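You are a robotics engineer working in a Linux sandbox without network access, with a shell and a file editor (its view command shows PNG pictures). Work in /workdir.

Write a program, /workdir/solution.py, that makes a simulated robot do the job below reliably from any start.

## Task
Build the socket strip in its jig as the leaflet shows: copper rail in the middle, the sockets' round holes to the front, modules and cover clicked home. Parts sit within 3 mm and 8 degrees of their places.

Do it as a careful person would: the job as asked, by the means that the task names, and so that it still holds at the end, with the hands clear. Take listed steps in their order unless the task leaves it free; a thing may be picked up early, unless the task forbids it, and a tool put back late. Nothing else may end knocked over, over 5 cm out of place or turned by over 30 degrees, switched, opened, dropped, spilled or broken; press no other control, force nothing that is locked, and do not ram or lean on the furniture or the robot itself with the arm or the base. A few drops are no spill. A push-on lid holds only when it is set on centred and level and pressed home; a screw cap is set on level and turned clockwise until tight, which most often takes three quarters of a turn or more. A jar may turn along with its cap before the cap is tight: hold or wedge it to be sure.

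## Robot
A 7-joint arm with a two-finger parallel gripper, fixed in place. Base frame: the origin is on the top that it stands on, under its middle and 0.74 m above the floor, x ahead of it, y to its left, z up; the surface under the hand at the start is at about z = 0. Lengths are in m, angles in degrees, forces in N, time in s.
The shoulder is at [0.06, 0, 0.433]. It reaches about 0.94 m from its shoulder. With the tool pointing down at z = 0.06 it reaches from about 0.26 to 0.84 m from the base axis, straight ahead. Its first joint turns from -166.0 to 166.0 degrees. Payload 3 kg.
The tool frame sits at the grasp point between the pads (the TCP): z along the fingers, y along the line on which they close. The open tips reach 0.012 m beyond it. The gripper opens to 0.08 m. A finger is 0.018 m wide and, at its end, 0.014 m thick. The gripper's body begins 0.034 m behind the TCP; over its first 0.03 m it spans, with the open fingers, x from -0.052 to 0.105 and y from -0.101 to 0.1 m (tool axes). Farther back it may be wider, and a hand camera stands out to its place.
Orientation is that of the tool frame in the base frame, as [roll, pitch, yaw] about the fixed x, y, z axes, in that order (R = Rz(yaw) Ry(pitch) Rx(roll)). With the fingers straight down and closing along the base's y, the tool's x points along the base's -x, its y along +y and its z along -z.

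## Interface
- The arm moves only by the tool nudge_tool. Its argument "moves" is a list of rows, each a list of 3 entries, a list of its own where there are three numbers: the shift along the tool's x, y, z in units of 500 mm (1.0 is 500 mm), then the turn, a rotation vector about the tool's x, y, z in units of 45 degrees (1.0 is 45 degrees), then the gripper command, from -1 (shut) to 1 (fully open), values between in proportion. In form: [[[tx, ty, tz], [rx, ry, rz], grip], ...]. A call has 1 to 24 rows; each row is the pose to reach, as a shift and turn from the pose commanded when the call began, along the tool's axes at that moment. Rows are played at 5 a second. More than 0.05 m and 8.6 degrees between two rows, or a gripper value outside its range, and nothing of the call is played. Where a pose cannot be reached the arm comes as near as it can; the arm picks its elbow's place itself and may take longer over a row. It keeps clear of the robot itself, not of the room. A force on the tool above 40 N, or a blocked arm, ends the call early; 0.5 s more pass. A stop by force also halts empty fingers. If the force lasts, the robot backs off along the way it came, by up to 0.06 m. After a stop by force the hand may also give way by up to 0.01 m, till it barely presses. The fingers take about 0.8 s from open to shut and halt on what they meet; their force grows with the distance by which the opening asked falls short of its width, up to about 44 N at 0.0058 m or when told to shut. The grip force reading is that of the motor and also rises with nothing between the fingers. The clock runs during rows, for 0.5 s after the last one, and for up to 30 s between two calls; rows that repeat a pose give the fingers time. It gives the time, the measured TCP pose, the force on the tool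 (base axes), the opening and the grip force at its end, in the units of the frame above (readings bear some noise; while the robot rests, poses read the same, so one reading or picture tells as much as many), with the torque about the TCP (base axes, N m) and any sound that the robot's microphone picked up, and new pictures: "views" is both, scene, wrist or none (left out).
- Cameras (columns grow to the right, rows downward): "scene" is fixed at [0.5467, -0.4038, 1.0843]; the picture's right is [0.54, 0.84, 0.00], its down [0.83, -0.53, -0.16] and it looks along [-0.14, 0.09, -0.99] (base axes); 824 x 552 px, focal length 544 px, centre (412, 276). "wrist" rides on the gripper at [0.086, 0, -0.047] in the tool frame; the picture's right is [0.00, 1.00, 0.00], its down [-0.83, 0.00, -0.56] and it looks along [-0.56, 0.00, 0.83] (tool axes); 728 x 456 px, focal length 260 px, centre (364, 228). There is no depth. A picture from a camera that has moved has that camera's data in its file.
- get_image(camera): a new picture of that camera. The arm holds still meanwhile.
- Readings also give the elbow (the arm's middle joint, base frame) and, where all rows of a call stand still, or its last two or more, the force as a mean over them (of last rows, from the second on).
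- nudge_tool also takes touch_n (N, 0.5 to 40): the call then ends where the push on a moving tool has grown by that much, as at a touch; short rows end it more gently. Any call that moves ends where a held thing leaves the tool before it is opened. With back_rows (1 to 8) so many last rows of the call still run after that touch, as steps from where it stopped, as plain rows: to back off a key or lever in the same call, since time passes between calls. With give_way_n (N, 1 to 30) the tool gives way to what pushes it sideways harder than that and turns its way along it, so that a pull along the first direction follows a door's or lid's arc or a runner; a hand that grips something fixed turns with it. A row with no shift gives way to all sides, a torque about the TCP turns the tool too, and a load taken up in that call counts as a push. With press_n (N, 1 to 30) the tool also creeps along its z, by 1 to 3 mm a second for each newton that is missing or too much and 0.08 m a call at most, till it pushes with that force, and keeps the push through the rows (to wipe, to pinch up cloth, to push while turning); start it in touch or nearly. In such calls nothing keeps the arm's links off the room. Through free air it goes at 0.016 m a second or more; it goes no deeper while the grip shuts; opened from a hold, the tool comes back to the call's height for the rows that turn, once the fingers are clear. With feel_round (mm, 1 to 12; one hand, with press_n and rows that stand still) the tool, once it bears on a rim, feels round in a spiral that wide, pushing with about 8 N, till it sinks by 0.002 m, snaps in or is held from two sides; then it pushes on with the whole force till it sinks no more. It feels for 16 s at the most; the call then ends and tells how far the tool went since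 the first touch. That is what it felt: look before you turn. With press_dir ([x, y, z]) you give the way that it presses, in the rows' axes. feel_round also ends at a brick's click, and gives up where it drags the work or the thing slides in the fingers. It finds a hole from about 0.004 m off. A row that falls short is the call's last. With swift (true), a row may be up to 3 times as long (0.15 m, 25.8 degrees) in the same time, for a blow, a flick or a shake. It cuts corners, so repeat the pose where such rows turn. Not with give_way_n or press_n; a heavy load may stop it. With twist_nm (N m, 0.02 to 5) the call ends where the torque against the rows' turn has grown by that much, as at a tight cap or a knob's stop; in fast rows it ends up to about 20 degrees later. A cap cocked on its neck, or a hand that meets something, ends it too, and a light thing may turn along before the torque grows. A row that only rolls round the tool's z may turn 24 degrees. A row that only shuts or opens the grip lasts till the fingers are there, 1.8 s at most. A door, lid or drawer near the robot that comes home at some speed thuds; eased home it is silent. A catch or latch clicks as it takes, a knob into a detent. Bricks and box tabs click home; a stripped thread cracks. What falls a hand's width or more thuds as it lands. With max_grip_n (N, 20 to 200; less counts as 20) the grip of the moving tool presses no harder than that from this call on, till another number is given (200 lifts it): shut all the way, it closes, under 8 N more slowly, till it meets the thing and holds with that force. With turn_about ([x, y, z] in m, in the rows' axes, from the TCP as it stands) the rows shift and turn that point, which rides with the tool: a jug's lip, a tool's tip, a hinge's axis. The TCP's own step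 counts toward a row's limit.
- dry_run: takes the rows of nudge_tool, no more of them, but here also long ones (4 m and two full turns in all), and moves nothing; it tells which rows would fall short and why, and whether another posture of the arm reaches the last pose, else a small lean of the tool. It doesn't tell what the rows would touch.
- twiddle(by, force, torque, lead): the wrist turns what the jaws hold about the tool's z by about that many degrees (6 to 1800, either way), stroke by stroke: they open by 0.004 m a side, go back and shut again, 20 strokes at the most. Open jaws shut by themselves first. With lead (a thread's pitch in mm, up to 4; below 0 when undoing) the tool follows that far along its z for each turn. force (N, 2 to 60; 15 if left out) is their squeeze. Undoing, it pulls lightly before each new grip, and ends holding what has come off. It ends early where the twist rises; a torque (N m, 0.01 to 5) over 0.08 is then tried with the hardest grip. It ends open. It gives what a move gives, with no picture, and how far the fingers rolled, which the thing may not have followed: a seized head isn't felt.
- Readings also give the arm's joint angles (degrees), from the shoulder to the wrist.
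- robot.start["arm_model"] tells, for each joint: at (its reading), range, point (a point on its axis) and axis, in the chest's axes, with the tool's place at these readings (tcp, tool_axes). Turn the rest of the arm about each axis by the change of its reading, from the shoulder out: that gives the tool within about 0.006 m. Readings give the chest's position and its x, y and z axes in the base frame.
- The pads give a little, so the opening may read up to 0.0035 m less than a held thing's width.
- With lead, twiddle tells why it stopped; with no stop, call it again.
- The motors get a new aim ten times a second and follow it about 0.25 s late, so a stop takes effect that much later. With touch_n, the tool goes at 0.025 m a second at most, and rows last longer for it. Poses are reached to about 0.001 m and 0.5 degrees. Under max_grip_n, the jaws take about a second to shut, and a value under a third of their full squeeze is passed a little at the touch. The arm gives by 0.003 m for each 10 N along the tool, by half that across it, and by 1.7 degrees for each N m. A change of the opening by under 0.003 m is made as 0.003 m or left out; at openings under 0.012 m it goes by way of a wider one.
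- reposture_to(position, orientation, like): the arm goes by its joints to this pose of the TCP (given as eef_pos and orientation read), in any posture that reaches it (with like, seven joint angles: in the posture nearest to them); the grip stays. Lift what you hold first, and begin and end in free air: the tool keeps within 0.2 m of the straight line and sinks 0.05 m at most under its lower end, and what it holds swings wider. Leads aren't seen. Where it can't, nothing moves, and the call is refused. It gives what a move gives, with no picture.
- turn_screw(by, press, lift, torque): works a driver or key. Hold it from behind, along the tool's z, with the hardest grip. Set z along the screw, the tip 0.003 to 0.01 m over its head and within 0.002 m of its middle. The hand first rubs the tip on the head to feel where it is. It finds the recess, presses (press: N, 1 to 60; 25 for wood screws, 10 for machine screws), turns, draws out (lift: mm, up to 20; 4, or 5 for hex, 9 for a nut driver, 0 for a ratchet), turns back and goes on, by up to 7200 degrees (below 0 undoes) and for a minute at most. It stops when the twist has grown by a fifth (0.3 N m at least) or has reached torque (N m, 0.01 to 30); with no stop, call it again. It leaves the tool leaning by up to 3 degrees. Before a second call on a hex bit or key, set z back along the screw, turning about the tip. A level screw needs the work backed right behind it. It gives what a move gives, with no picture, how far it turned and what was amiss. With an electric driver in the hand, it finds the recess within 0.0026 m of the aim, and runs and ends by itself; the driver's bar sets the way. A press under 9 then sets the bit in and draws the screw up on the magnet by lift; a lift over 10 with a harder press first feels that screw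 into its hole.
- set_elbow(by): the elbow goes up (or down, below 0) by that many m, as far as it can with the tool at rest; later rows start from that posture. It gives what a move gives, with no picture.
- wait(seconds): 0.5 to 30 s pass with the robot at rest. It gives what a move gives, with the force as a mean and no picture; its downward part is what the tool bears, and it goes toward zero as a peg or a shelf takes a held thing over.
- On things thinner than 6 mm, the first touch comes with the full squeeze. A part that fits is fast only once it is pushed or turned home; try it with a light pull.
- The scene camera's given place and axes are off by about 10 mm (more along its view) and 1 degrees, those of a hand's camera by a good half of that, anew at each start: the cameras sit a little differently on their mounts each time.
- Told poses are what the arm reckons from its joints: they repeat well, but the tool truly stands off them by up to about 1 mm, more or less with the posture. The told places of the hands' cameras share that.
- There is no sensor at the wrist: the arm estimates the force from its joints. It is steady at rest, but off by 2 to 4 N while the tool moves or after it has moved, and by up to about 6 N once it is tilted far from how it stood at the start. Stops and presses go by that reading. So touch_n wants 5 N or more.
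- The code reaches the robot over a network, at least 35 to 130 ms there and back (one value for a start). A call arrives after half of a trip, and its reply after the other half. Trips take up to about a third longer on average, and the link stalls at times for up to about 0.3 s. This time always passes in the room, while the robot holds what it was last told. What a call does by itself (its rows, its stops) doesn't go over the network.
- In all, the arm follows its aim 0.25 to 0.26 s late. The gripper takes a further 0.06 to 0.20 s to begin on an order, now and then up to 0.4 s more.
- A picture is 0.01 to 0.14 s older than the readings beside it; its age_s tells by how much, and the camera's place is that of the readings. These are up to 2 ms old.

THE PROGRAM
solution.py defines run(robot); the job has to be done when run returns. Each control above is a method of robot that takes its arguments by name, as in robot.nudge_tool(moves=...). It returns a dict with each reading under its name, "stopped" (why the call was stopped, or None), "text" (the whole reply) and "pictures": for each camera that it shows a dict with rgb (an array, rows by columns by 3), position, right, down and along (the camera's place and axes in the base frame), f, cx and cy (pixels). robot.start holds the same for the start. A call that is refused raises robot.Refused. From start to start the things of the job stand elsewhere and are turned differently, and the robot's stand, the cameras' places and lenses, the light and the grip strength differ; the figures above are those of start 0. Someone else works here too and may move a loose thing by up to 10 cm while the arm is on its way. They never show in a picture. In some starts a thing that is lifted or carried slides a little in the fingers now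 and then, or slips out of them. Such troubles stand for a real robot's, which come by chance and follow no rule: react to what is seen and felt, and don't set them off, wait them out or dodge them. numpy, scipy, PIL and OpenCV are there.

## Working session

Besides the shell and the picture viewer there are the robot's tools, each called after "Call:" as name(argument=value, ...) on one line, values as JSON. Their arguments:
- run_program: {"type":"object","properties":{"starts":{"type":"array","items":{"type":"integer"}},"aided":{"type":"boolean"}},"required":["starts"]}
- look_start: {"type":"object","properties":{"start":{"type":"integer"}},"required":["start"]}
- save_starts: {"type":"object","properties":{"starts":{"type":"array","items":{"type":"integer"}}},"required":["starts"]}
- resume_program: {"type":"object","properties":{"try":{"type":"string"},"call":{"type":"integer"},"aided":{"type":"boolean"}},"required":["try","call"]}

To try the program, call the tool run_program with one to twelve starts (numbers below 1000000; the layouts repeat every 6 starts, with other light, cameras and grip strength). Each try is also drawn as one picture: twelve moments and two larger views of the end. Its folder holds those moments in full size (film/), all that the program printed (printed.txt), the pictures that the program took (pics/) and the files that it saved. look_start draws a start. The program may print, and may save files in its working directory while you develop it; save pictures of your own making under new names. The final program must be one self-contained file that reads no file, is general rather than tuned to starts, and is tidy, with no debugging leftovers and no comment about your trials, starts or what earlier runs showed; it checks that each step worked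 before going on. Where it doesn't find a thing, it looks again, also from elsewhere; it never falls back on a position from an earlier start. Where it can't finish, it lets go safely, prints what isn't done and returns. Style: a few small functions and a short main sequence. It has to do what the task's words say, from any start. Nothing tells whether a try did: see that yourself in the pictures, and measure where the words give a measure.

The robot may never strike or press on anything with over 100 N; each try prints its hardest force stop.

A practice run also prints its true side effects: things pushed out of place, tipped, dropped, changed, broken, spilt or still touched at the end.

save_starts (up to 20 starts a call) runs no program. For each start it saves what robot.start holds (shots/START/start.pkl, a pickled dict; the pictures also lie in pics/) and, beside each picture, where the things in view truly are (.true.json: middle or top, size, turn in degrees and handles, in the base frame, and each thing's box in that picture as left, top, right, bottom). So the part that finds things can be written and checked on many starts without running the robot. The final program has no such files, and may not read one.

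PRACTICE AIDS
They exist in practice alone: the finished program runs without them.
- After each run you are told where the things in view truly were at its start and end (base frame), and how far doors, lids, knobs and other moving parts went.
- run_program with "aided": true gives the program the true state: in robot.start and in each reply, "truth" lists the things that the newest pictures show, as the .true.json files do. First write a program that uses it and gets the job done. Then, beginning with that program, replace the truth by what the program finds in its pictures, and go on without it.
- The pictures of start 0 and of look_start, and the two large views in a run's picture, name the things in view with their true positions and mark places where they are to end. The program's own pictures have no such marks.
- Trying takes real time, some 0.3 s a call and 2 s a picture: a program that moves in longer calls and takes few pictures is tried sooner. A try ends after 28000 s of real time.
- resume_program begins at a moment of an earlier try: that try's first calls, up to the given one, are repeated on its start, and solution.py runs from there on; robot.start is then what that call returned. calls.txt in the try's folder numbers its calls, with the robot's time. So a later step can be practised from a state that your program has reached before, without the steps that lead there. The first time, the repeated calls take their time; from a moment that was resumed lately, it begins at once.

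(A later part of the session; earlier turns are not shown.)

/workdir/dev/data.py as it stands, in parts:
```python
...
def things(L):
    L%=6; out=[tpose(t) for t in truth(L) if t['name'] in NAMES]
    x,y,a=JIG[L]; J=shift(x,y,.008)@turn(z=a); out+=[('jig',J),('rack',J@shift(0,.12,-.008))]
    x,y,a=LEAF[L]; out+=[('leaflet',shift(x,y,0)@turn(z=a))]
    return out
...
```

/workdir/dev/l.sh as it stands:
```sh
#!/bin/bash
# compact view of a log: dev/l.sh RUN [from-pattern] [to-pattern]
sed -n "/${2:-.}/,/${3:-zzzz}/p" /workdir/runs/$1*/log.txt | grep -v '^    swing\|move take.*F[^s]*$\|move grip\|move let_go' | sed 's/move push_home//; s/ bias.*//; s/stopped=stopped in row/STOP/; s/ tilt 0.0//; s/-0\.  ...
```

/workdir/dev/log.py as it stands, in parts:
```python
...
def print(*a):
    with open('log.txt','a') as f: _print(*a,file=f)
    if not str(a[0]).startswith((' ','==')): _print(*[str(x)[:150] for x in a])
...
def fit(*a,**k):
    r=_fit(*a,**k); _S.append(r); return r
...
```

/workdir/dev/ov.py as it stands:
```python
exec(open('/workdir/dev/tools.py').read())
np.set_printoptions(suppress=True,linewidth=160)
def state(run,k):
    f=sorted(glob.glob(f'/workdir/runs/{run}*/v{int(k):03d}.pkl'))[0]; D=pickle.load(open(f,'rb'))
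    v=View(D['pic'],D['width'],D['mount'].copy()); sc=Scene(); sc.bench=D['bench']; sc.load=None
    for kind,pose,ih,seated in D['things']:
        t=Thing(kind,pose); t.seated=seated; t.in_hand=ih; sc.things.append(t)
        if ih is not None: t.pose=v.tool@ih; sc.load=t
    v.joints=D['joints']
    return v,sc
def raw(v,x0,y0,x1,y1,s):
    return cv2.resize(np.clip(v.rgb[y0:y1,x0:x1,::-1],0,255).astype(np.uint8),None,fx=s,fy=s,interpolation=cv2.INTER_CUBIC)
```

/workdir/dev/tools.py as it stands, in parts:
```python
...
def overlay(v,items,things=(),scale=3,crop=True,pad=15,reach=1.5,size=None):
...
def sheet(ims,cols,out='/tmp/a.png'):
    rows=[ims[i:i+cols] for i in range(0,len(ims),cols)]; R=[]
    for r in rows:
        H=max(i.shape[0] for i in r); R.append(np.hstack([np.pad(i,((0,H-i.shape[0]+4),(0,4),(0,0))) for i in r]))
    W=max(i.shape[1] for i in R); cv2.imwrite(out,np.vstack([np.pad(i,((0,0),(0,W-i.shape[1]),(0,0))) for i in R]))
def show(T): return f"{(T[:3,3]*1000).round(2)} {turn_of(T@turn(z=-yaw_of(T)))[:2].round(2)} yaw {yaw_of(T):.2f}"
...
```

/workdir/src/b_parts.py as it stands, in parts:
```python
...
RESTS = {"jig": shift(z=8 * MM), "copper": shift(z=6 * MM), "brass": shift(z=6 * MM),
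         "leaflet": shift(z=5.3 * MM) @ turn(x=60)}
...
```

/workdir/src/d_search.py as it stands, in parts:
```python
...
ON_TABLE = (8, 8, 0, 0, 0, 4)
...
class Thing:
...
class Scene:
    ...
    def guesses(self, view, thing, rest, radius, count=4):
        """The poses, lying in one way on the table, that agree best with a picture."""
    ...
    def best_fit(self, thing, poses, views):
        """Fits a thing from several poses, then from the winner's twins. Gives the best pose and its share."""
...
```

Call:
run_program(starts=[15,16,17,18,19,20], aided=true)

```text
start 15: the program ran to its end; ended at 134 s after 86 calls; force stops 0; side effects: none; picture: runs/019_start15/film.png
truly, at the start (base frame, m): bottom shell middle [0.299, -0.324, 0.007], turned 3.0 degrees; brass rail middle [0.45, -0.08, 0.013], turned 0.0 degrees; copper rail middle [0.45, -0.05, 0.013], turned 0.0 degrees; brass rail middle [0.45, -0.11, 0.013], turned 0.0 degrees; cord boot middle [0.753, -0.107, 0.014], turned -20.0 degrees; socket module middle [0.176, -0.239, 0.018], turned -9.0 degrees; socket module middle [0.057, -0.269, 0.018], turned 16.0 degrees; socket module middle [0.25, -0.034, 0.018], turned 13.0 degrees; switch module middle [0.736, -0.212, 0.019], turned -3.0 degrees; breaker module middle [0.788, -0.229, 0.02], turned -24.0 degrees; charger module middle [0.585, -0.096, 0.018], turned 35.0 degrees; surge module middle [0.659, -0.109, 0.018], turned 14.0 degrees; strip cover middle [0.704, -0.315, 0.016], turned 4.0 degrees
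truly, at the end (base frame, m): bottom shell middle [0.458, -0.2, 0.015], turned 0.0 degrees; brass rail middle [0.45, -0.08, 0.013], turned 0.0 degrees; copper rail middle [0.483, -0.2, 0.019], turned 0.0 degrees; brass rail middle [0.483, -0.185, 0.019], turned 0.0 degrees; cord boot middle [0.753, -0.107, 0.014], turned -20.0 degrees; socket module middle [0.176, -0.239, 0.018], turned -9.0 degrees; socket module middle [0.057, -0.269, 0.018], turned 16.0 degrees; socket module middle [0.25, -0.034, 0.018], turned 13.0 degrees; socket module middle [0.185, -0.089, 0.018], turned 4.0 degrees; switch module middle [0.736, -0.212, 0.019], turned -3.0 degrees; breaker module middle [0.788, -0.229, 0.02], turned -24.0 degrees; charger module middle [0.585, -0.096, 0.018], turned 35.0 degrees; surge module middle [0.659, -0.109, 0.018], turned 14.0 degrees; strip cover middle [0.704, -0.315, 0.016], turned 4.0 degrees; leaflet middle [0.514, 0.086, 0.133], turned 1.0 degrees
Not finished: the brass can't be reached.

start 16: the program ran to its end; ended at 74 s after 25 calls; force stops 1, the hardest at 40 N; side effects: none; picture: runs/019_start16/film.png
truly, at the start (base frame, m): bottom shell middle [0.27, -0.302, 0.007], turned -7.0 degrees; brass rail middle [0.45, -0.08, 0.013], turned 0.0 degrees; copper rail middle [0.45, -0.05, 0.013], turned 0.0 degrees; brass rail middle [0.45, -0.11, 0.013], turned 0.0 degrees; cord boot middle [0.792, -0.144, 0.014], turned -26.0 degrees; socket module middle [0.188, -0.172, 0.018], turned -6.0 degrees; socket module middle [0.062, -0.205, 0.018], turned 24.0 degrees; socket module middle [0.263, -0.073, 0.018], turned 0.0 degrees; socket module middle [0.192, -0.013, 0.018], turned 29.0 degrees; switch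 module middle [0.718, -0.191, 0.019], turned 8.0 degrees; breaker module middle [0.719, -0.134, 0.02], turned 15.0 degrees; charger module middle [0.659, -0.081, 0.018], turned -24.0 degrees; surge module middle [0.726, -0.069, 0.018], turned -30.0 degrees; strip cover middle [0.706, -0.313, 0.016], turned 8.0 degrees
truly, at the end (base frame, m): bottom shell middle [0.27, -0.302, 0.007], turned -7.0 degrees; brass rail middle [0.45, -0.08, 0.013], turned 0.0 degrees; copper rail middle [0.45, -0.05, 0.013], turned 0.0 degrees; brass rail middle [0.45, -0.11, 0.013], turned 0.0 degrees; cord boot middle [0.792, -0.144, 0.014], turned -26.0 degrees; socket module middle [0.188, -0.172, 0.018], turned -6.0 degrees; socket module middle [0.062, -0.205, 0.018], turned 24.0 degrees; socket module middle [0.263, -0.073, 0.018], turned 0.0 degrees; socket module middle [0.192, -0.013, 0.018], turned 29.0 degrees; switch module middle [0.718, -0.191, 0.019], turned 8.0 degrees; breaker module middle [0.719, -0.134, 0.02], turned 15.0 degrees; charger module middle [0.659, -0.081, 0.018], turned -24.0 degrees; surge module middle [0.726, -0.069, 0.018], turned -30.0 degrees; strip cover middle [0.706, -0.313, 0.016], turned 8.0 degrees
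!   swing [ 41. -12.   6. 129. -32.  77. -61.] off 76.0 z440 t49 F[-0.3, 1.1, 0.5] w12.0 g0.2 stopped=the force on the tool passed its limit at 40 N (the readings are from after the stop); the commanded pose is 
Not finished: the leaflet wasn't found.

start 17: the program ran to its end; ended at 242 s after 157 calls; force stops 0; side effects: none; picture: runs/019_start17/film.png
truly, at the start (base frame, m): bottom shell middle [0.247, -0.371, 0.007], turned 8.0 degrees; brass rail middle [0.4, -0.13, 0.013], turned 0.0 degrees; copper rail middle [0.4, -0.1, 0.013], turned 0.0 degrees; brass rail middle [0.4, -0.16, 0.013], turned 0.0 degrees; cord boot middle [0.704, -0.178, 0.014], turned 43.0 degrees; socket module middle [0.147, -0.232, 0.018], turned 31.0 degrees; socket module middle [0.01, -0.209, 0.018], turned -38.0 degrees; socket module middle [0.225, -0.058, 0.018], turned 7.0 degrees; socket module middle [0.209, -0.126, 0.018], turned 2.0 degrees; switch module middle [0.654, -0.3, 0.019], turned 3.0 degrees; breaker module middle [0.701, -0.245, 0.02], turned 8.0 degrees; charger module middle [0.619, -0.114, 0.018], turned 13.0 degrees; surge module middle [0.623, -0.198, 0.018], turned -3.0 degrees; strip cover middle [0.633, -0.378, 0.016], turned 5.0 degrees; leaflet middle [0.477, 0.042, 0.133], turned 1.0 degrees
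truly, at the end (base frame, m): bottom shell middle [0.409, -0.25, 0.015], turned 0.0 degrees; brass rail middle [0.435, -0.265, 0.019], turned 0.0 degrees; copper rail middle [0.435, -0.249, 0.019], turned 0.0 degrees; brass rail middle [0.434, -0.235, 0.019], turned 0.0 degrees; cord boot middle [0.704, -0.178, 0.014], turned 43.0 degrees; socket module middle [0.365, -0.25, 0.031], turned 0.0 degrees; socket module middle [-0.008, -0.236, 0.018], turned -39.0 degrees; socket module middle [0.225, -0.058, 0.018], turned 7.0 degrees; socket module middle [0.209, -0.126, 0.018], turned 2.0 degrees; switch module middle [0.654, -0.3, 0.019], turned 3.0 degrees; breaker module middle [0.701, -0.245, 0.02], turned 8.0 degrees; charger module middle [0.619, -0.114, 0.018], turned 13.0 degrees; surge module middle [0.623, -0.198, 0.018], turned -3.0 degrees; strip cover middle [0.633, -0.378, 0.016], turned 5.0 degrees
socket: it slipped out
socket: there is no clear way
socket: there is no clear way
socket: there is no clear way
socket: there is no clear way
socket: there is no clear way
socket: there is no clear way
socket: there is no clear way
socket: there is no clear way
socket: there is no clear way
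socket: there is no clear way
socket: there is no clear way
Not finished: the socket couldn't be put in.

start 18: the program ran to its end; ended at 166 s after 98 calls; force stops 0; side effects: none; picture: runs/019_start18/film.png
truly, at the start (base frame, m): bottom shell middle [0.293, -0.337, 0.007], turned -3.0 degrees; brass rail middle [0.452, -0.079, 0.013], turned 0.0 degrees; copper rail middle [0.45, -0.05, 0.013], turned 0.0 degrees; brass rail middle [0.44, -0.109, 0.013], turned 0.0 degrees; cord boot middle [0.761, -0.023, 0.014], turned 35.0 degrees; socket module middle [0.2, -0.252, 0.018], turned 13.0 degrees; socket module middle [0.05, -0.295, 0.018], turned -15.0 degrees; socket module middle [0.263, -0.102, 0.018], turned -14.0 degrees; socket module middle [0.117, -0.185, 0.018], turned 15.0 degrees; switch module middle [0.701, -0.204, 0.019], turned 0.0 degrees; breaker module middle [0.801, -0.166, 0.02], turned -24.0 degrees; charger module middle [0.561, -0.002, 0.018], turned 4.0 degrees; surge module middle [0.731, -0.147, 0.018], turned -11.0 degrees; strip cover middle [0.696, -0.313, 0.016], turned 6.0 degrees; leaflet middle [0.543, 0.142, 0.133], turned 1.0 degrees
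truly, at the end (base frame, m): bottom shell middle [0.459, -0.2, 0.015], turned 0.0 degrees; brass rail middle [0.452, -0.079, 0.013], turned 0.0 degrees; copper rail middle [0.449, -0.06, 0.014], turned 6.0 degrees; brass rail middle [0.44, -0.109, 0.013], turned 0.0 degrees; cord boot middle [0.761, -0.023, 0.014], turned 35.0 degrees; socket module middle [0.2, -0.252, 0.018], turned 13.0 degrees; socket module middle [0.05, -0.295, 0.018], turned -15.0 degrees; socket module middle [0.263, -0.102, 0.018], turned -14.0 degrees; socket module middle [0.117, -0.185, 0.018], turned 15.0 degrees; switch module middle [0.701, -0.204, 0.019], turned 0.0 degrees; breaker module middle [0.801, -0.166, 0.02], turned -24.0 degrees; charger module middle [0.561, -0.002, 0.018], turned 4.0 degrees; surge module middle [0.731, -0.147, 0.018], turned -11.0 degrees; strip cover middle [0.696, -0.313, 0.016], turned 6.0 degrees
copper: it slipped out
Not finished: the copper is lost.

start 19: the program ran to its end; ended at 618 s after 408 calls; force stops 0; side effects: none; picture: runs/019_start19/film.png
truly, at the start (base frame, m): bottom shell middle [0.3, -0.685, 0.007], turned 91.0 degrees; brass rail middle [0.08, -0.45, 0.013], turned 90.0 degrees; copper rail middle [0.05, -0.45, 0.013], turned 90.0 degrees; brass rail middle [0.11, -0.45, 0.013], turned 90.0 degrees; cord boot middle [0.133, -0.191, 0.014], turned 115.0 degrees; socket module middle [0.179, -0.705, 0.018], turned 91.0 degrees; socket module middle [0.201, -0.776, 0.018], turned 92.0 degrees; socket module middle [0.043, -0.643, 0.018], turned 67.0 degrees; socket module middle [0.112, -0.792, 0.018], turned 72.0 degrees; switch module middle [0.212, -0.14, 0.019], turned 114.0 degrees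; breaker module middle [0.278, -0.236, 0.02], turned 60.0 degrees; charger module middle [-0.004, -0.37, 0.018], turned 107.0 degrees; surge module middle [0.03, -0.22, 0.018], turned 95.0 degrees; strip cover middle [0.343, -0.268, 0.016], turned 90.0 degrees; leaflet middle [-0.159, -0.505, 0.133], turned 87.0 degrees
truly, at the end (base frame, m): bottom shell middle [0.2, -0.442, 0.015], turned 90.0 degrees; cord boot middle [0.2, -0.617, 0.026], turned 90.0 degrees; socket module middle [0.2, -0.394, 0.03], turned 90.0 degrees; socket module middle [0.2, -0.44, 0.03], turned 89.0 degrees; socket module middle [0.2, -0.348, 0.03], turned 89.0 degrees; socket module middle [0.2, -0.487, 0.03], turned 90.0 degrees; switch module middle [0.199, -0.577, 0.031], turned 90.0 degrees; breaker module middle [0.199, -0.55, 0.032], turned 90.0 degrees; charger module middle [0.2, -0.303, 0.03], turned 89.0 degrees; surge module middle [0.2, -0.527, 0.03], turned 90.0 degrees; strip cover middle [0.2, -0.451, 0.032], turned 90.0 degrees; leaflet middle [-0.159, -0.505, 0.133], turned 87.0 degrees
boot: it didn't go in
boot: it didn't go in

start 20: the program ran to its end; ended at 77 s after 26 calls; force stops 0; side effects: none; picture: runs/019_start20/film.png
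truly, at the start (base frame, m): bottom shell middle [0.176, -0.364, 0.007], turned 2.0 degrees; brass rail middle [0.4, -0.13, 0.013], turned 0.0 degrees; copper rail middle [0.4, -0.1, 0.013], turned 0.0 degrees; brass rail middle [0.4, -0.16, 0.013], turned 0.0 degrees; cord boot middle [0.754, -0.121, 0.014], turned -6.0 degrees; socket module middle [0.13, -0.247, 0.018], turned -6.0 degrees; socket module middle [0.04, -0.205, 0.018], turned 8.0 degrees; socket module middle [0.256, -0.1, 0.018], turned 31.0 degrees; socket module middle [0.145, -0.152, 0.018], turned -6.0 degrees; switch module middle [0.684, -0.141, 0.019], turned 24.0 degrees; breaker module middle [0.759, -0.294, 0.02], turned 18.0 degrees; charger module middle [0.543, -0.143, 0.018], turned -8.0 degrees; surge module middle [0.658, -0.206, 0.018], turned -10.0 degrees; strip cover middle [0.609, -0.356, 0.016], turned 0.0 degrees; leaflet middle [0.421, 0.053, 0.133], turned 1.0 degrees
truly, at the end (base frame, m): bottom shell middle [0.176, -0.364, 0.007], turned 2.0 degrees; brass rail middle [0.4, -0.13, 0.013], turned 0.0 degrees; copper rail middle [0.4, -0.1, 0.013], turned 0.0 degrees; brass rail middle [0.4, -0.16, 0.013], turned 0.0 degrees; cord boot middle [0.754, -0.121, 0.014], turned -6.0 degrees; socket module middle [0.13, -0.247, 0.018], turned -6.0 degrees; socket module middle [0.04, -0.205, 0.018], turned 8.0 degrees; socket module middle [0.256, -0.1, 0.018], turned 31.0 degrees; socket module middle [0.145, -0.152, 0.018], turned -6.0 degrees; switch module middle [0.684, -0.141, 0.019], turned 24.0 degrees; breaker module middle [0.759, -0.294, 0.02], turned 18.0 degrees; charger module middle [0.543, -0.143, 0.018], turned -8.0 degrees; surge module middle [0.658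, -0.206, 0.018], turned -10.0 degrees; strip cover middle [0.609, -0.356, 0.016], turned 0.0 degrees
!   swing [ 28. -12.   6. 129. -32.  77. -61.] off 49.0 z439 t51 F[-0.6, -0.5, -0.6] w11.8 g0.2 stopped=the arm was blocked; the commanded pose is now the measured one
Not finished: the leaflet wasn't found.
```

```bash
cd /workdir; dev/l.sh 019_start16 | grep -v move| head -30 | tr '\n' ';'; echo; dev/l.sh 019_start20 | grep 'find\|FIND\|mount' | tr '\n' ';'; echo; W=200 dev/l.sh 019_start18 '== copper' | head -14; grep -A14 '== copper' runs/019_start18/log.txt | cut -c1-260 | tail -9;  cat > /tmp/t5.py <<'E'
exec(open('/workdir/dev/ov.py').read())
ims=[]
for run,k in (('019_start16',1),('019_start16',2),('019_start20',1),('019_start20',2),('019_start16',7),('019_start16',8)):
    v,sc=state(run,k); ims.append(raw(v,0,0,728,456,.75))
sheet(ims,2)
E
python /tmp/t5.py
```

```text
 NOFIND jig [] (0.0,0.0,0.0) yaw 0.0 0s; look v1; find jig [0.62] (456.1,-190.2,8.0) yaw -0.7 1s; look v2; mount [-1.47, 2.35, -4.4, -0.63, 0.07, 0.04] share 0.54 (450.7,-196.5,8.0) yaw -0.8; NOFIND leaflet [0.71, 0.18] (450.7,-196.5,8.0) yaw -0.8 1s; look v3; NOFIND leaflet [0.53, 0.53, 0.18] (450.7,-196.5,8.0) yaw -0.8 2s; look v4; NOFIND leaflet [0.36, 0.42, 0.42, 0.18] (450.7,-196.5,8.0) yaw -0.8 2s; look v5; NOFIND leaflet [0.41, 0.36, 0.41, 0.41, 0.14] (450.7,-196.5,8.0) yaw -0.8 4s; look v6; NOFIND leaflet [0.15, 0.4, 0.34, 0.4, 0.4, 0.14] (450.7,-196.5,8.0) yaw -0.8 7s; look v7; NOFIND leaflet [0.34, 0.14, 0.34, 0.32, 0.34, 0.34, 0.14] (450.7,-196.5,8.0) yaw -0.8 11s;! swing [ 41. -12. 6. 129. -32. 77. -61.] off 76.0 z440 t49 F[-0.3, 1.1, 0.5] w12.0 g0.2 stopped=the force on the tool passed; look v8; NOFIND leaflet [0.36, 0.36, 0.17, 0.36, 0.33, 0.36, 0.36, 0.17] (450.7,-196.5,8.0) yaw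 -0.8 18s; look v9; NOFIND leaflet [0.3, 0.37, 0.36, 0.16, 0.37, 0.36, 0.36, 0.37, 0.16] (450.7,-196.5,8.0) yaw -0.8 22s;Not finished: the leaflet wasn't found.;
 NOFIND jig [] (0.0,0.0,0.0) yaw 0.0 0s; find jig [0.61] (397.4,-259.8,8.0) yaw 0.4 0s; mount [-3.85, -3.85, 8.02, 0.23, -0.16, -0.01] share 0.58 (399.8,-252.5,8.0) yaw 0.4; NOFIND leaflet [0.54, 0.54] (399.8,-252.5,8.0) yaw 0.4 1s; NOFIND leaflet [0.61, 0.61, 0.61] (399.8,-252.5,8.0) yaw 0.4 2s; NOFIND leaflet [0.48, 0.48, 0.48, 0.48] (399.8,-252.5,8.0) yaw 0.4 2s; NOFIND leaflet [0.47, 0.47, 0.47, 0.47, 0.47] (399.8,-252.5,8.0) yaw 0.4 4s; NOFIND leaflet [0.45, 0.45, 0.45, 0.45, 0.45, 0.45] (399.8,-252.5,8.0) yaw 0.4 8s; NOFIND leaflet [0.49, 0.49, 0.49, 0.49, 0.49, 0.49, 0.49] (399.8,-252.5,8.0) yaw 0.4 10s; NOFIND leaflet [0.47, 0.47, 0.47, 0.47, 0.47, 0.47, 0.47, 0.47] (399.8,-252.5,8.0) yaw 0.4 21s; NOFIND leaflet [0.45, 0.45, 0.45, 0.45, 0.45, 0.45, 0.45, 0.45, 0.45] (399.8,-252.5,8.0) yaw 0.4 22s;
== copper real 196s
 plan copper (448.7,-49.6,6.0) yaw 0.0 (180, 0, 0, -28) 0s
 look v15
 move take [-0.2 0.1 0.2 -0.2 -0.3 0 ] t94 F[-0.8, -0.8, 1.1] w0.0 g27.7 STOP 3: the held thing left the tool; the commanded pose is now the measured one
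copper: it slipped out
 move install [ 0.5 -0.1 -0.4 0 0.1 0. ] t95 F[0.7, -0.4, 0.1] w0.0 g27.3
 plan copper (449.0,-49.3,51.0) yaw 0.1 tilt 0.4 (180, 0, 0, -28) 0s
 look v16
 NOFIND copper [0.19] (449.0,-49.3,51.0) yaw 0.1 tilt 0.4 [ 0. 0. 0. 0. 0 -0.] 1s
 look v17
 NOFIND copper [0.23] (449.0,-49.3,51.0) yaw 0.1 tilt 0.4 [ 0. 0. 0. 0. 0 -0.] 1s
 look v18
 NOFIND copper [0.23] (449.0,-49.3,51.0) yaw 0.1 tilt 0.4 [ 0. 0. 0. 0. 0 -0.] 1s
 look v19
    move take [-0.6 -0.2  0.6 -0.2 -0.2 -0. ] t92 F[-1.4, -0.1, 1.5] w14.0 g0.2
    move grip [-0.6 -0.2  0.6 -0.2 -0.2 -0. ] t93 F[-1.4, -0.2, 1.3] w3.2 g36.7
    move take [-0.2  0.1  0.2 -0.2 -0.3 -0. ] t94 F[-0.8, -0.8, 1.1] w0.0 g27.7 stopped=stopped in row 3: the held thing left the tool; the commanded pose is now the measured one
copper: it slipped out
    move install [ 0.5 -0.1 -0.4 -0.   0.1  0. ] t95 F[0.7, -0.4, 0.1] w0.0 g27.3
  plan copper (449.0,-49.3,51.0) yaw 0.1 tilt 0.4 (180, 0, 0, -28)  0s
    swing [ -9.  24.   1. 158.  -0.  -2.  -8.] off 1.0 z96 t96 F[0.0, -0.1, 0.1] w0.0 g27.9
    swing [ -9.  19.   1. 159.   0.   1.  -8.] off 1.0 z117 t97 F[-0.6, 0.8, -0.9] w0.0 g27.6
    move grip [-0.2 -0.1  0.   0.   0.   0. ] t99 F[-1.0, 0.0, -0.3] w24.1 g0.1
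```

View /tmp/a.png

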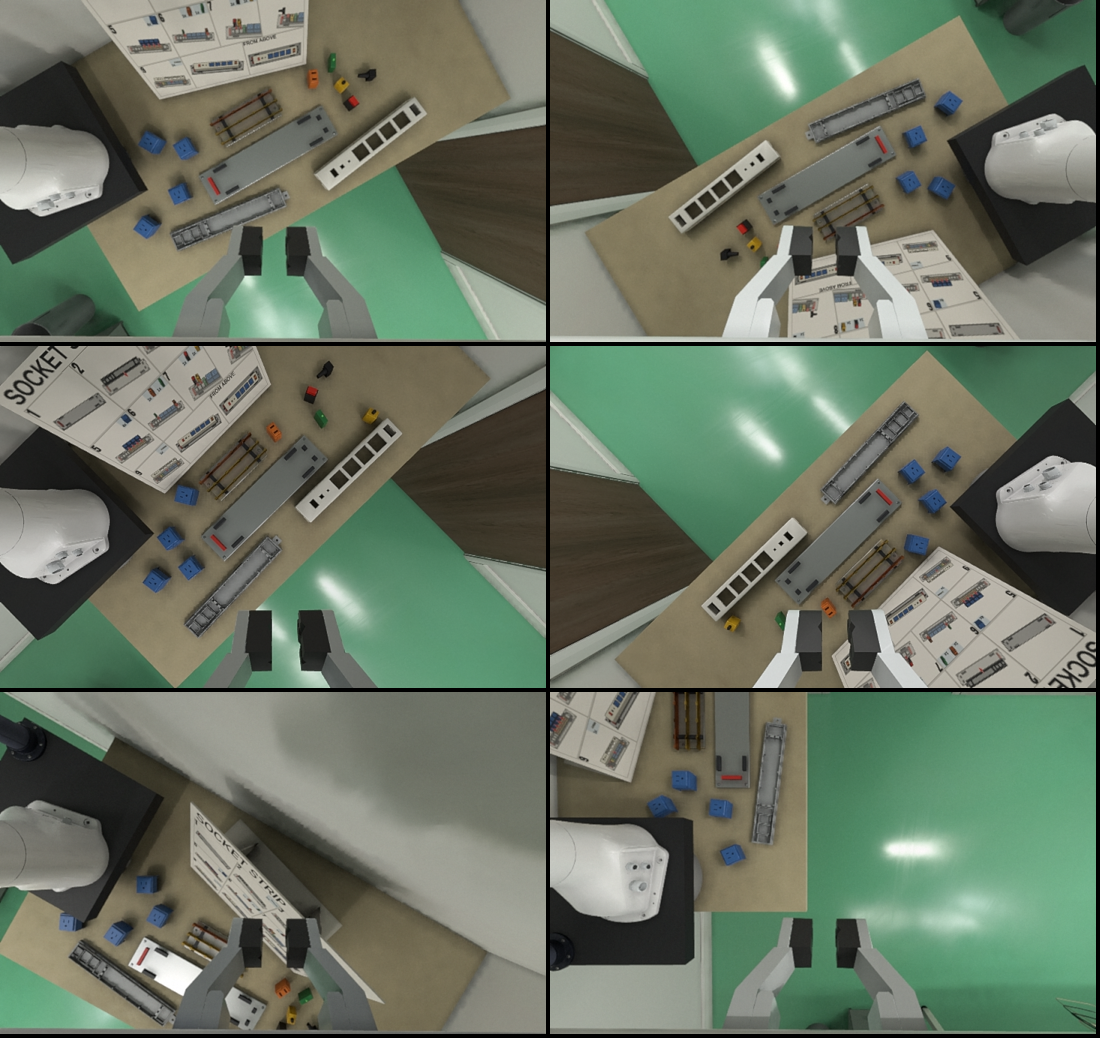

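```bash
cd /workdir; cat > /tmp/t6.py <<'E'
exec(open('/workdir/dev/ov.py').read())
ims=[]
for run in ('019_start16','019_start20'):
    v3,sc=state(run,3); V=[state(run,k)[0] for k in (2,1)]
    for v in V: v.mount=v3.mount
    j=sc.things[0]; l=Thing('leaflet',j.pose); print(V[0].focal)
    for vs in ([V[1]],[V[0]],V):
        g=sc.guesses(vs[-1],l,RESTS['leaflet'],1.0); g=[fit(l.shape,x,[vs[-1]],ON_TABLE) for x in g]; print([(show(p),round(s,2)) for p,s in g[:2]])
        p,s=sc.best_fit(l,[x[0] for x in g],vs); print(run,len(vs),show(p),s)
    for v in V: ims.append(overlay(v,[(l.shape,p),(j.shape,j.pose)],scale=1,crop=False))
sheet(ims,2)
E
python /tmp/t6.py
```

```text
259.5
[('[469.84  30.58   5.3 ] [ 57.36 -17.59] yaw -17.05', np.float64(0.8)), ('[ 436.   -399.08    5.3 ] [59.99 -0.86] yaw -0.82', np.float64(0.25))]
019_start16 1 [469.73  30.62   5.3 ] [ 57.36 -17.61] yaw -17.07 0.792594917570375
[('[ 442.38 -410.44    5.3 ] [59.99 -0.89] yaw -0.85', np.float64(0.26)), ('[ 545.58 -412.06    5.3 ] [59.99 -0.92] yaw -0.88', np.float64(0.27))]
019_start16 1 [ 546.07 -412.07    5.3 ] [59.99 -0.93] yaw -0.89 0.2762602779827493
[('[469.84  30.58   5.3 ] [ 57.36 -17.59] yaw -17.05', np.float64(0.8)), ('[ 436.   -399.08    5.3 ] [59.99 -0.86] yaw -0.82', np.float64(0.25))]
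019_start16 2 [469.82  30.23   5.3 ] [ 57.38 -17.53] yaw -16.99 0.7056414001387483
259.5
[('[421.06 -46.33   5.3 ] [59.98  1.61] yaw 1.54', np.float64(0.92)), ('[532.59 -43.15   5.3 ] [59.97  1.76] yaw 1.68', np.float64(0.69))]
019_start20 1 [421.05 -46.33   5.3 ] [59.98  1.61] yaw 1.54 0.9223647506719738
[('[421.18 -37.33   5.3 ] [59.98  1.42] yaw 1.36', np.float64(0.93)), ('[ 464.95 -188.53    5.3 ] [60.    0.61] yaw 0.58', np.float64(0.47))]
019_start20 1 [421.2  -37.35   5.3 ] [59.98  1.43] yaw 1.36 0.9282271126145997
[('[421.06 -46.33   5.3 ] [59.98  1.61] yaw 1.54', np.float64(0.92)), ('[532.59 -43.15   5.3 ] [59.97  1.76] yaw 1.68', np.float64(0.69))]
019_start20 2 [421.09 -46.25   5.3 ] [59.98  1.62] yaw 1.55 0.5387151027044574
```

View /tmp/a.png

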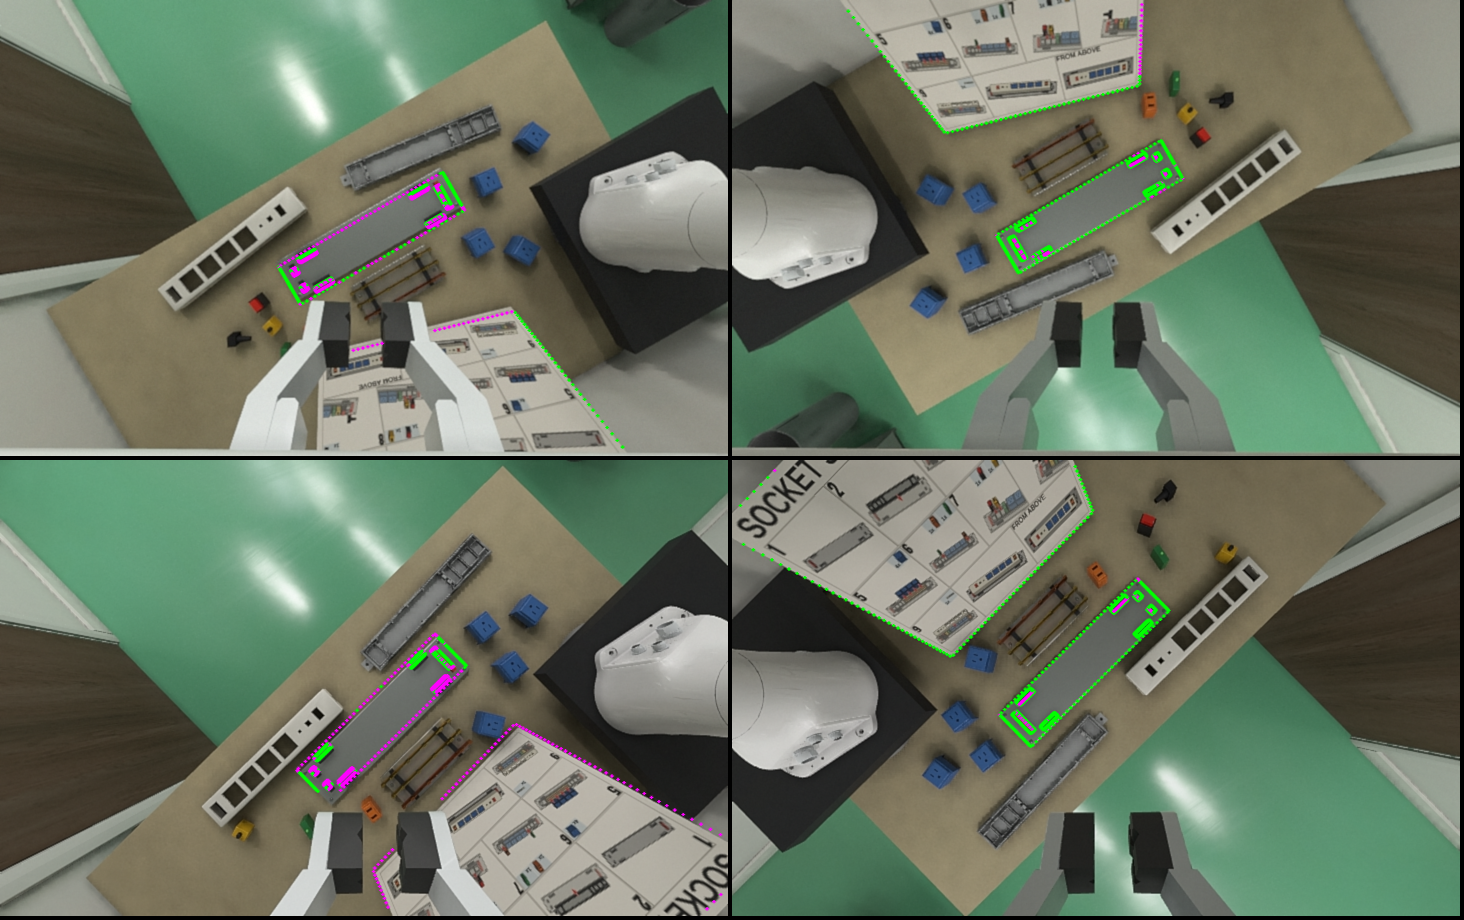

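```bash
cd /workdir; dev/l.sh 019_start15 'mount' '== shell' | grep 'mount\|rails\|leaflet'; dev/l.sh 019_start15 '== copper' '== brass' | grep -v look; echo; W=170 dev/l.sh 019_start17 'sits socket' | head -16;  grep -B9 -A3 'slipped' runs/019_start17/log.txt | cut -c1-130 | head -14; dev/l.sh 019_start19 '== boot' '== cover' | grep -v look; grep -h '  load' runs/019_start1[579]/log.txt | awk '{print}' | sed 's/\[(.*//' | tr -d '\n' | sed 's/  */ /g'
```

```text
 mount [-0.15, -3.95, 10.8, 0.36, -0.9, 0.13] share 0.75 (451.0,-200.7,8.0) yaw 0.2
 find leaflet [0.96] (516.8,-11.8,5.3) yaw 1.3 tilt 60.0 1s
 mount [1.08, -3.28, 11.03, 0.44, -1.01, 0.26] share 0.76 (451.2,-200.5,8.0) yaw 0.0
 rails [0.63, 0.62, 0.61] [('brass', '(451.0,-110.7,6.0) yaw 0.0'), ('brass', '(451.0,-80.8,6.0) yaw 0.0 tilt 0.0'), ('copper
== copper real 189s
 plan copper (451.0,-50.8,6.0) yaw 0.0 (180, 0, -18, -28) 0s
 end 0.7
 load [ 0.2 -0.3 0.1 -0.1 0. -0.1] [(0.58, [-0.5, -0.3, 0.1, -0.1, 0.0, -0.1]), (0.6, [-1.4, -0.3, -1.7, -0.1, 2.7, -0.2])]
 base [0 0 0 0. 0. -0.] 0.74
 move insert [ 0.1 -0.1 0.7 -0.1 -0.2 0.1] t96 F[0.9, -0.4, -0.5] w3.4 g35.8
 move insert [-0.3 0.1 0.8 -0.1 -0.2 0.1] t98 F[0.3, 0.3, 2.2] w3.4 g35.8
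 move bed_rail [-0.7 -0.1 0.3 0 0 0. ] t102 F[0.4, -0.6, 0.3] w0.0 g25.8
 move bed_rail [-1. 0 -1.5 0.1 -0.2 0. ] t103 F[-0.3, 0.4, 5.2] w0.0 g25.7
 move bed_rail [-0.5 0.4 0.7 0.1 -0.2 0. ] t104 F[0.1, 0.0, -0.9] w0.0 g25.6
 move bed_rail [0 0.1 0.1 0.1 -0.4 0. ] t105 F[2.3, -0.5, -0.3] w0.0 g25.9
 move bed_rail [-0.4 -0.1 -1.4 0.1 -0.2 0. ] t107 F[-1.9, -0.5, 6.5] w0.0 g26.2
 move bed_rail [0 0.3 1.2 0.1 -0.2 0. ] t107 F[-0.6, 0.2, -0.4] w0.0 g25.9
 move bed_rail [ 0.3 0.1 0.9 0.1 -0.3 0. ] t108 F[0.8, 0.3, -2.1] w0.0 g26.2
 bed True
 base [-0.1 0.2 0.2 0 0. 0. ] 0.79
 sits copper [-0.9 0.2 0.6 0. 0.1 -0.1] 0.62
== brass real 208s

 sits socket [ 0.7 0.2 0.4 -0.2 -0.2 -0.1] 0.73
== socket real 313s
 plan socket (10.6,-208.0,-0.0) yaw -38.7 (90, 25, 0, 10) via 2s
 look v28
 find socket [0.72] (9.4,-208.0,-0.0) yaw -38.3 [-0.9 -0.8 0 0 0 0.4] 2s
 move take [ 0.1 0. -0.1 0.1 -0.3 -0.2] t220 F[-0.2, -1.5, 0.1] w18.3 g0.0 STOP 3: the held thing left the tool; the commanded pose is now the measured one
socket: it slipped out
 move install [ 0.4 -0.2 -0.8 0. 0. 0. ] t223 F[-2.9, -0.6, 0.3] w0.0 g25.8
 plan socket (86.0,-333.5,34.0) yaw -15.4 tilt 0.5 (180, 0, 0, 0) 0s
socket: there is no clear way
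 move install [ 0.2 -0.2 0.3 0. 0. 0. ] t224 F[-2.6, -0.4, 0.3] w0.0 g25.5
 plan socket (86.0,-333.5,34.0) yaw -15.4 tilt 0.5 (180, 0, 0, 0) 0s
socket: there is no clear way
 move install [ 0.2 -0.2 0.4 0. 0. 0. ] t226 F[-2.7, -0.6, 0.2] w0.0 g25.2
 plan socket (86.0,-333.5,34.0) yaw -15.4 tilt 0.5 (180, 0, 0, 0) 0s
socket: there is no clear way
    swing [-125.   25.   12.  162.    5.   17.   11.] off 2.0 z71 t210 F[0.1, -2.1, 0.2] w58.3 g0.1
    move grip [-0.  -0.1  0.1  0.  -0.  -0.1] t212 F[0.4, -2.3, 0.0] w66.4 g0.1
  look v28 bias [-1.   0.5  0.1]
  find socket [0.72] (9.4,-208.0,-0.0) yaw -38.3 tilt 0.0 [-0.9 -0.8 -0.  -0.  -0.   0.4] 2s
    move take [ 0.4 -0.1 -0.   0.1 -0.3 -0.2] t215 F[-0.6, -2.4, 0.1] w56.3 g0.1
    move take [ 0.3 -0.5  0.4  0.1 -0.3 -0.2] t217 F[-2.7, -0.9, 1.0] w56.3 g0.1
    move grip [ 0.3 -0.5  0.4  0.1 -0.3 -0.2] t219 F[-2.9, -0.8, 1.0] w43.8 g33.1
    move take [ 0.1  0.  -0.1  0.1 -0.3 -0.2] t220 F[-0.2, -1.5, 0.1] w18.3 g0.0 stopped=stopped in row 3: the held thing left the
    swing [-98.  31.   8. 144.   6.  29.   9.] off 2.0 z64 t222 F[-1.8, -1.1, 0.5] w0.0 g25.6
socket: it slipped out
    move install [ 0.4 -0.2 -0.8  0.   0.   0. ] t223 F[-2.9, -0.6, 0.3] w0.0 g25.8
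  plan socket (86.0,-333.5,34.0) yaw -15.4 tilt 0.5 (180, 0, 0, 0)  0s
socket: there is no clear way
== boot real 674s
 plan boot (127.8,-180.9,-0.0) yaw 114.2 (0, 45, 0, 0) via 3s
 find boot [0.61] (127.6,-180.1,-0.0) yaw 114.8 [ 0.8 -0.2 0. 0. 0. 0.7] 1s
 move set_down [-0.4 0.4 -1.2 -0.2 0 0.1] t528 F[1.5, 0.0, -1.6] w14.3 g36.9
 move set_down [ 0.8 -0.2 -1. -0.1 0 0.1] t529 F[1.3, 0.9, 2.5] w14.3 g37.2
 plan boot (300.5,-694.0,0.3) yaw 0.5 (180, 0, 0, 0) 0s
 find boot [0.7] (299.7,-693.8,-0.0) yaw 0.5 [-0.9 0.2 -0.3 0 0. 0 ] 2s
 load [ 1.5 -0.2 0 0. 1.2 0.1] [(0.24, [0.5, -0.2, 0.2, 0.0, -0.0, 0.0]), (0.34, [1.5, -0.2, -0.0, 0.0, 1.2, 0.1])]
 base [-0.1 0. 0.1 0 0. 0. ] 0.63
 move insert [ 0.2 0.4 -0.2 0.1 0. -0.4] t554 F[-0.5, 2.1, 0.0] w14.0 g36.8
 [ 0.6 0. -3.4 0.1 0. -0.4] t556 F[-0.2, 1.5, 0.1] w14.0 g37.0 STOP 4: the force on the tool changed by as much as was asked;
 [ 0.5 -0.2 -2. -0.3 0.1 0.2] t557 F[-1.0, 1.5, 2.6] w14.0 g36.8
 [ 0.6 -0.2 -3.9 -0.3 0.2 0.2] t558 F[-1.7, 3.3, 6.9] w14.0 g37.1
 [ 0.6 -0.2 -5.8 -0.2 0.2 0.2] t558 F[-0.4, 4.8, 11.3] w14.0 g37.5
 [ 0.9 -0.2 -5.8 -0.2 0.3 0.2] t560 F[-0.5, 4.1, 11.3] w14.0 g36.7
 [-0.7 0.3 -0.4 -0.2 -0.2 0.2] t561 F[-0.9, 0.9, -0.6] w14.0 g36.9
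 move insert [-0.5 0.1 0.2 -0.2 -0.3 0.2] t562 F[0.5, 2.3, -2.2] w14.0 g37.3
boot: it didn't go in
 load [ 0.2 0.1 0 0. 0. 0. ] [(0.33, [0.2, 0.1, -0.0, 0.0, 0.0, 0.0]), (0.34, [0.8, 0.1, -0.4, 0.0, -0.3, -0.0])]
 base [ 0.6 0 0.1 0. 0. 0 ] 0.72
 move insert [-0.8 -0.1 0.5 -0.2 0.1 -0.4] t566 F[-0.7, 1.9, 0.7] w14.0 g37.0
 [0 0.2 -2.9 -0.2 0.1 -0.4] t568 F[-0.2, 2.2, 1.9] w14.0 g36.6 STOP 4: the force on the tool changed by as much as was asked;
 [-0.1 0 -1.9 -0.1 -0.2 0.1] t569 F[-0.6, 4.5, 7.1] w14.0 g37.2
 [0 -0.1 -3.9 -0.1 0. 0.1] t570 F[-1.2, 3.2, 9.8] w14.0 g37.0
 [ 0.2 -0.2 -5.8 -0.1 0. 0.1] t571 F[-1.2, 5.4, 14.2] w14.0 g36.8
 [ 0.7 -0.1 -5.7 -0.1 0.1 0.1] t572 F[-0.9, 3.9, 13.6] w14.0 g37.1
 [-0.3 0.4 -0.3 -0.1 -0.2 0.1] t573 F[1.2, 1.6, 0.9] w14.0 g37.1
 move insert [-1. 0.1 0.4 -0.1 -0.3 0.1] t574 F[-0.1, 2.3, -0.1] w14.0 g36.7
boot: it didn't go in
 load [ 0. -0.1 0 0. 0. 0. ] [(0.32, [0.0, -0.1, -0.0, 0.0, 0.0, 0.0]), (0.32, [-0.2, -0.1, 0.1, 0.0, 0.0, 0.0])]
 base [-0.3 -0.2 0.1 0 0. 0.1] 0.65
 move insert [-0.5 -0.7 0.6 0.1 0.2 0.1] t578 F[0.3, 1.5, -0.3] w14.0 g37.4
 [-0.7 -0.6 -2.1 0.1 0.2 0.1] t580 F[-0.9, 4.4, 4.9] w14.0 g37.1
 [-0.7 -0.6 0.2 0.1 0.2 0.1] t581 F[0.3, 1.5, -0.9] w14.0 g36.8
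 [-0.9 -0.7 -1.2 0.1 0.2 0.1] t582 F[-0.1, 3.4, 3.1] w14.0 g37.1
 [-0.9 -0.6 -3.1 0.2 0.3 0.1] t583 F[1.2, 4.6, 5.8] w14.0 g36.8
 base [-0.8 0. 0. 0 0. 0 ] 0.46
 sits boot [-0.4 -0.2 0.2 -0.1 -0.3 -0.1] 0.42
== cover real 781s
 load [-0.2 -0.1 -0.1 -0.1 -0.2 -0.1] load [ 0.2 -0.3 0.1 -0.1 0. -0.1] load [ 0.4 -0.1 0.1 0. 0. -0.1] load [ 0. 0.4 0.6 -0.2 -0.2 -0.3] load [-0.1 0.5 0. -0.1 -0. 0.1] load [-0.6 0.5 0. -0.1 -0. 0.1] load [ 0.3 0.5 0.1 -0.1 0. 0. ] load [ 0.5 0.4 0.3 -0.1 -0.1 -0. ] load [ 0.2 0.1 0.2 0.1 -0.2 0.2] load [-0.3 0.1 -0. 0. -0. -0. ] load [ 0.4 0. 0. 0. 0. -0. ] load [0.7 0. 0.1 0. 0. 0.1] load [ 0.4 0.1 -0.9 -0. 0. 0.3] load [ 0.4 0.1 -0.6 -0. 0.1 -0. ] load [ 0.4 0.1 -0.4 -0. 0.2 0.1] load [ 0.4 0.1 -0.6 0. 0.2 -0.1] load [-0.5 0. 0. -0. -0.1 -0. ] load [-0.1 -0.1 -0.1 0. -0. 0. ] load [-0.8 -0. 0.1 0.1 0. 0.1] load [-1. -0.1 0.2 -0. 1.4 0.1] load [ 1.5 -0.2 -0. 0. 1.2 0.1] load [ 0.2 0.1 -0. 0. 0. 0. ] load [ 0. -0.1 -0. 0. 0. 0. ] load [-0.1 0. 0.6 0.1 0.3 0.1] 
```

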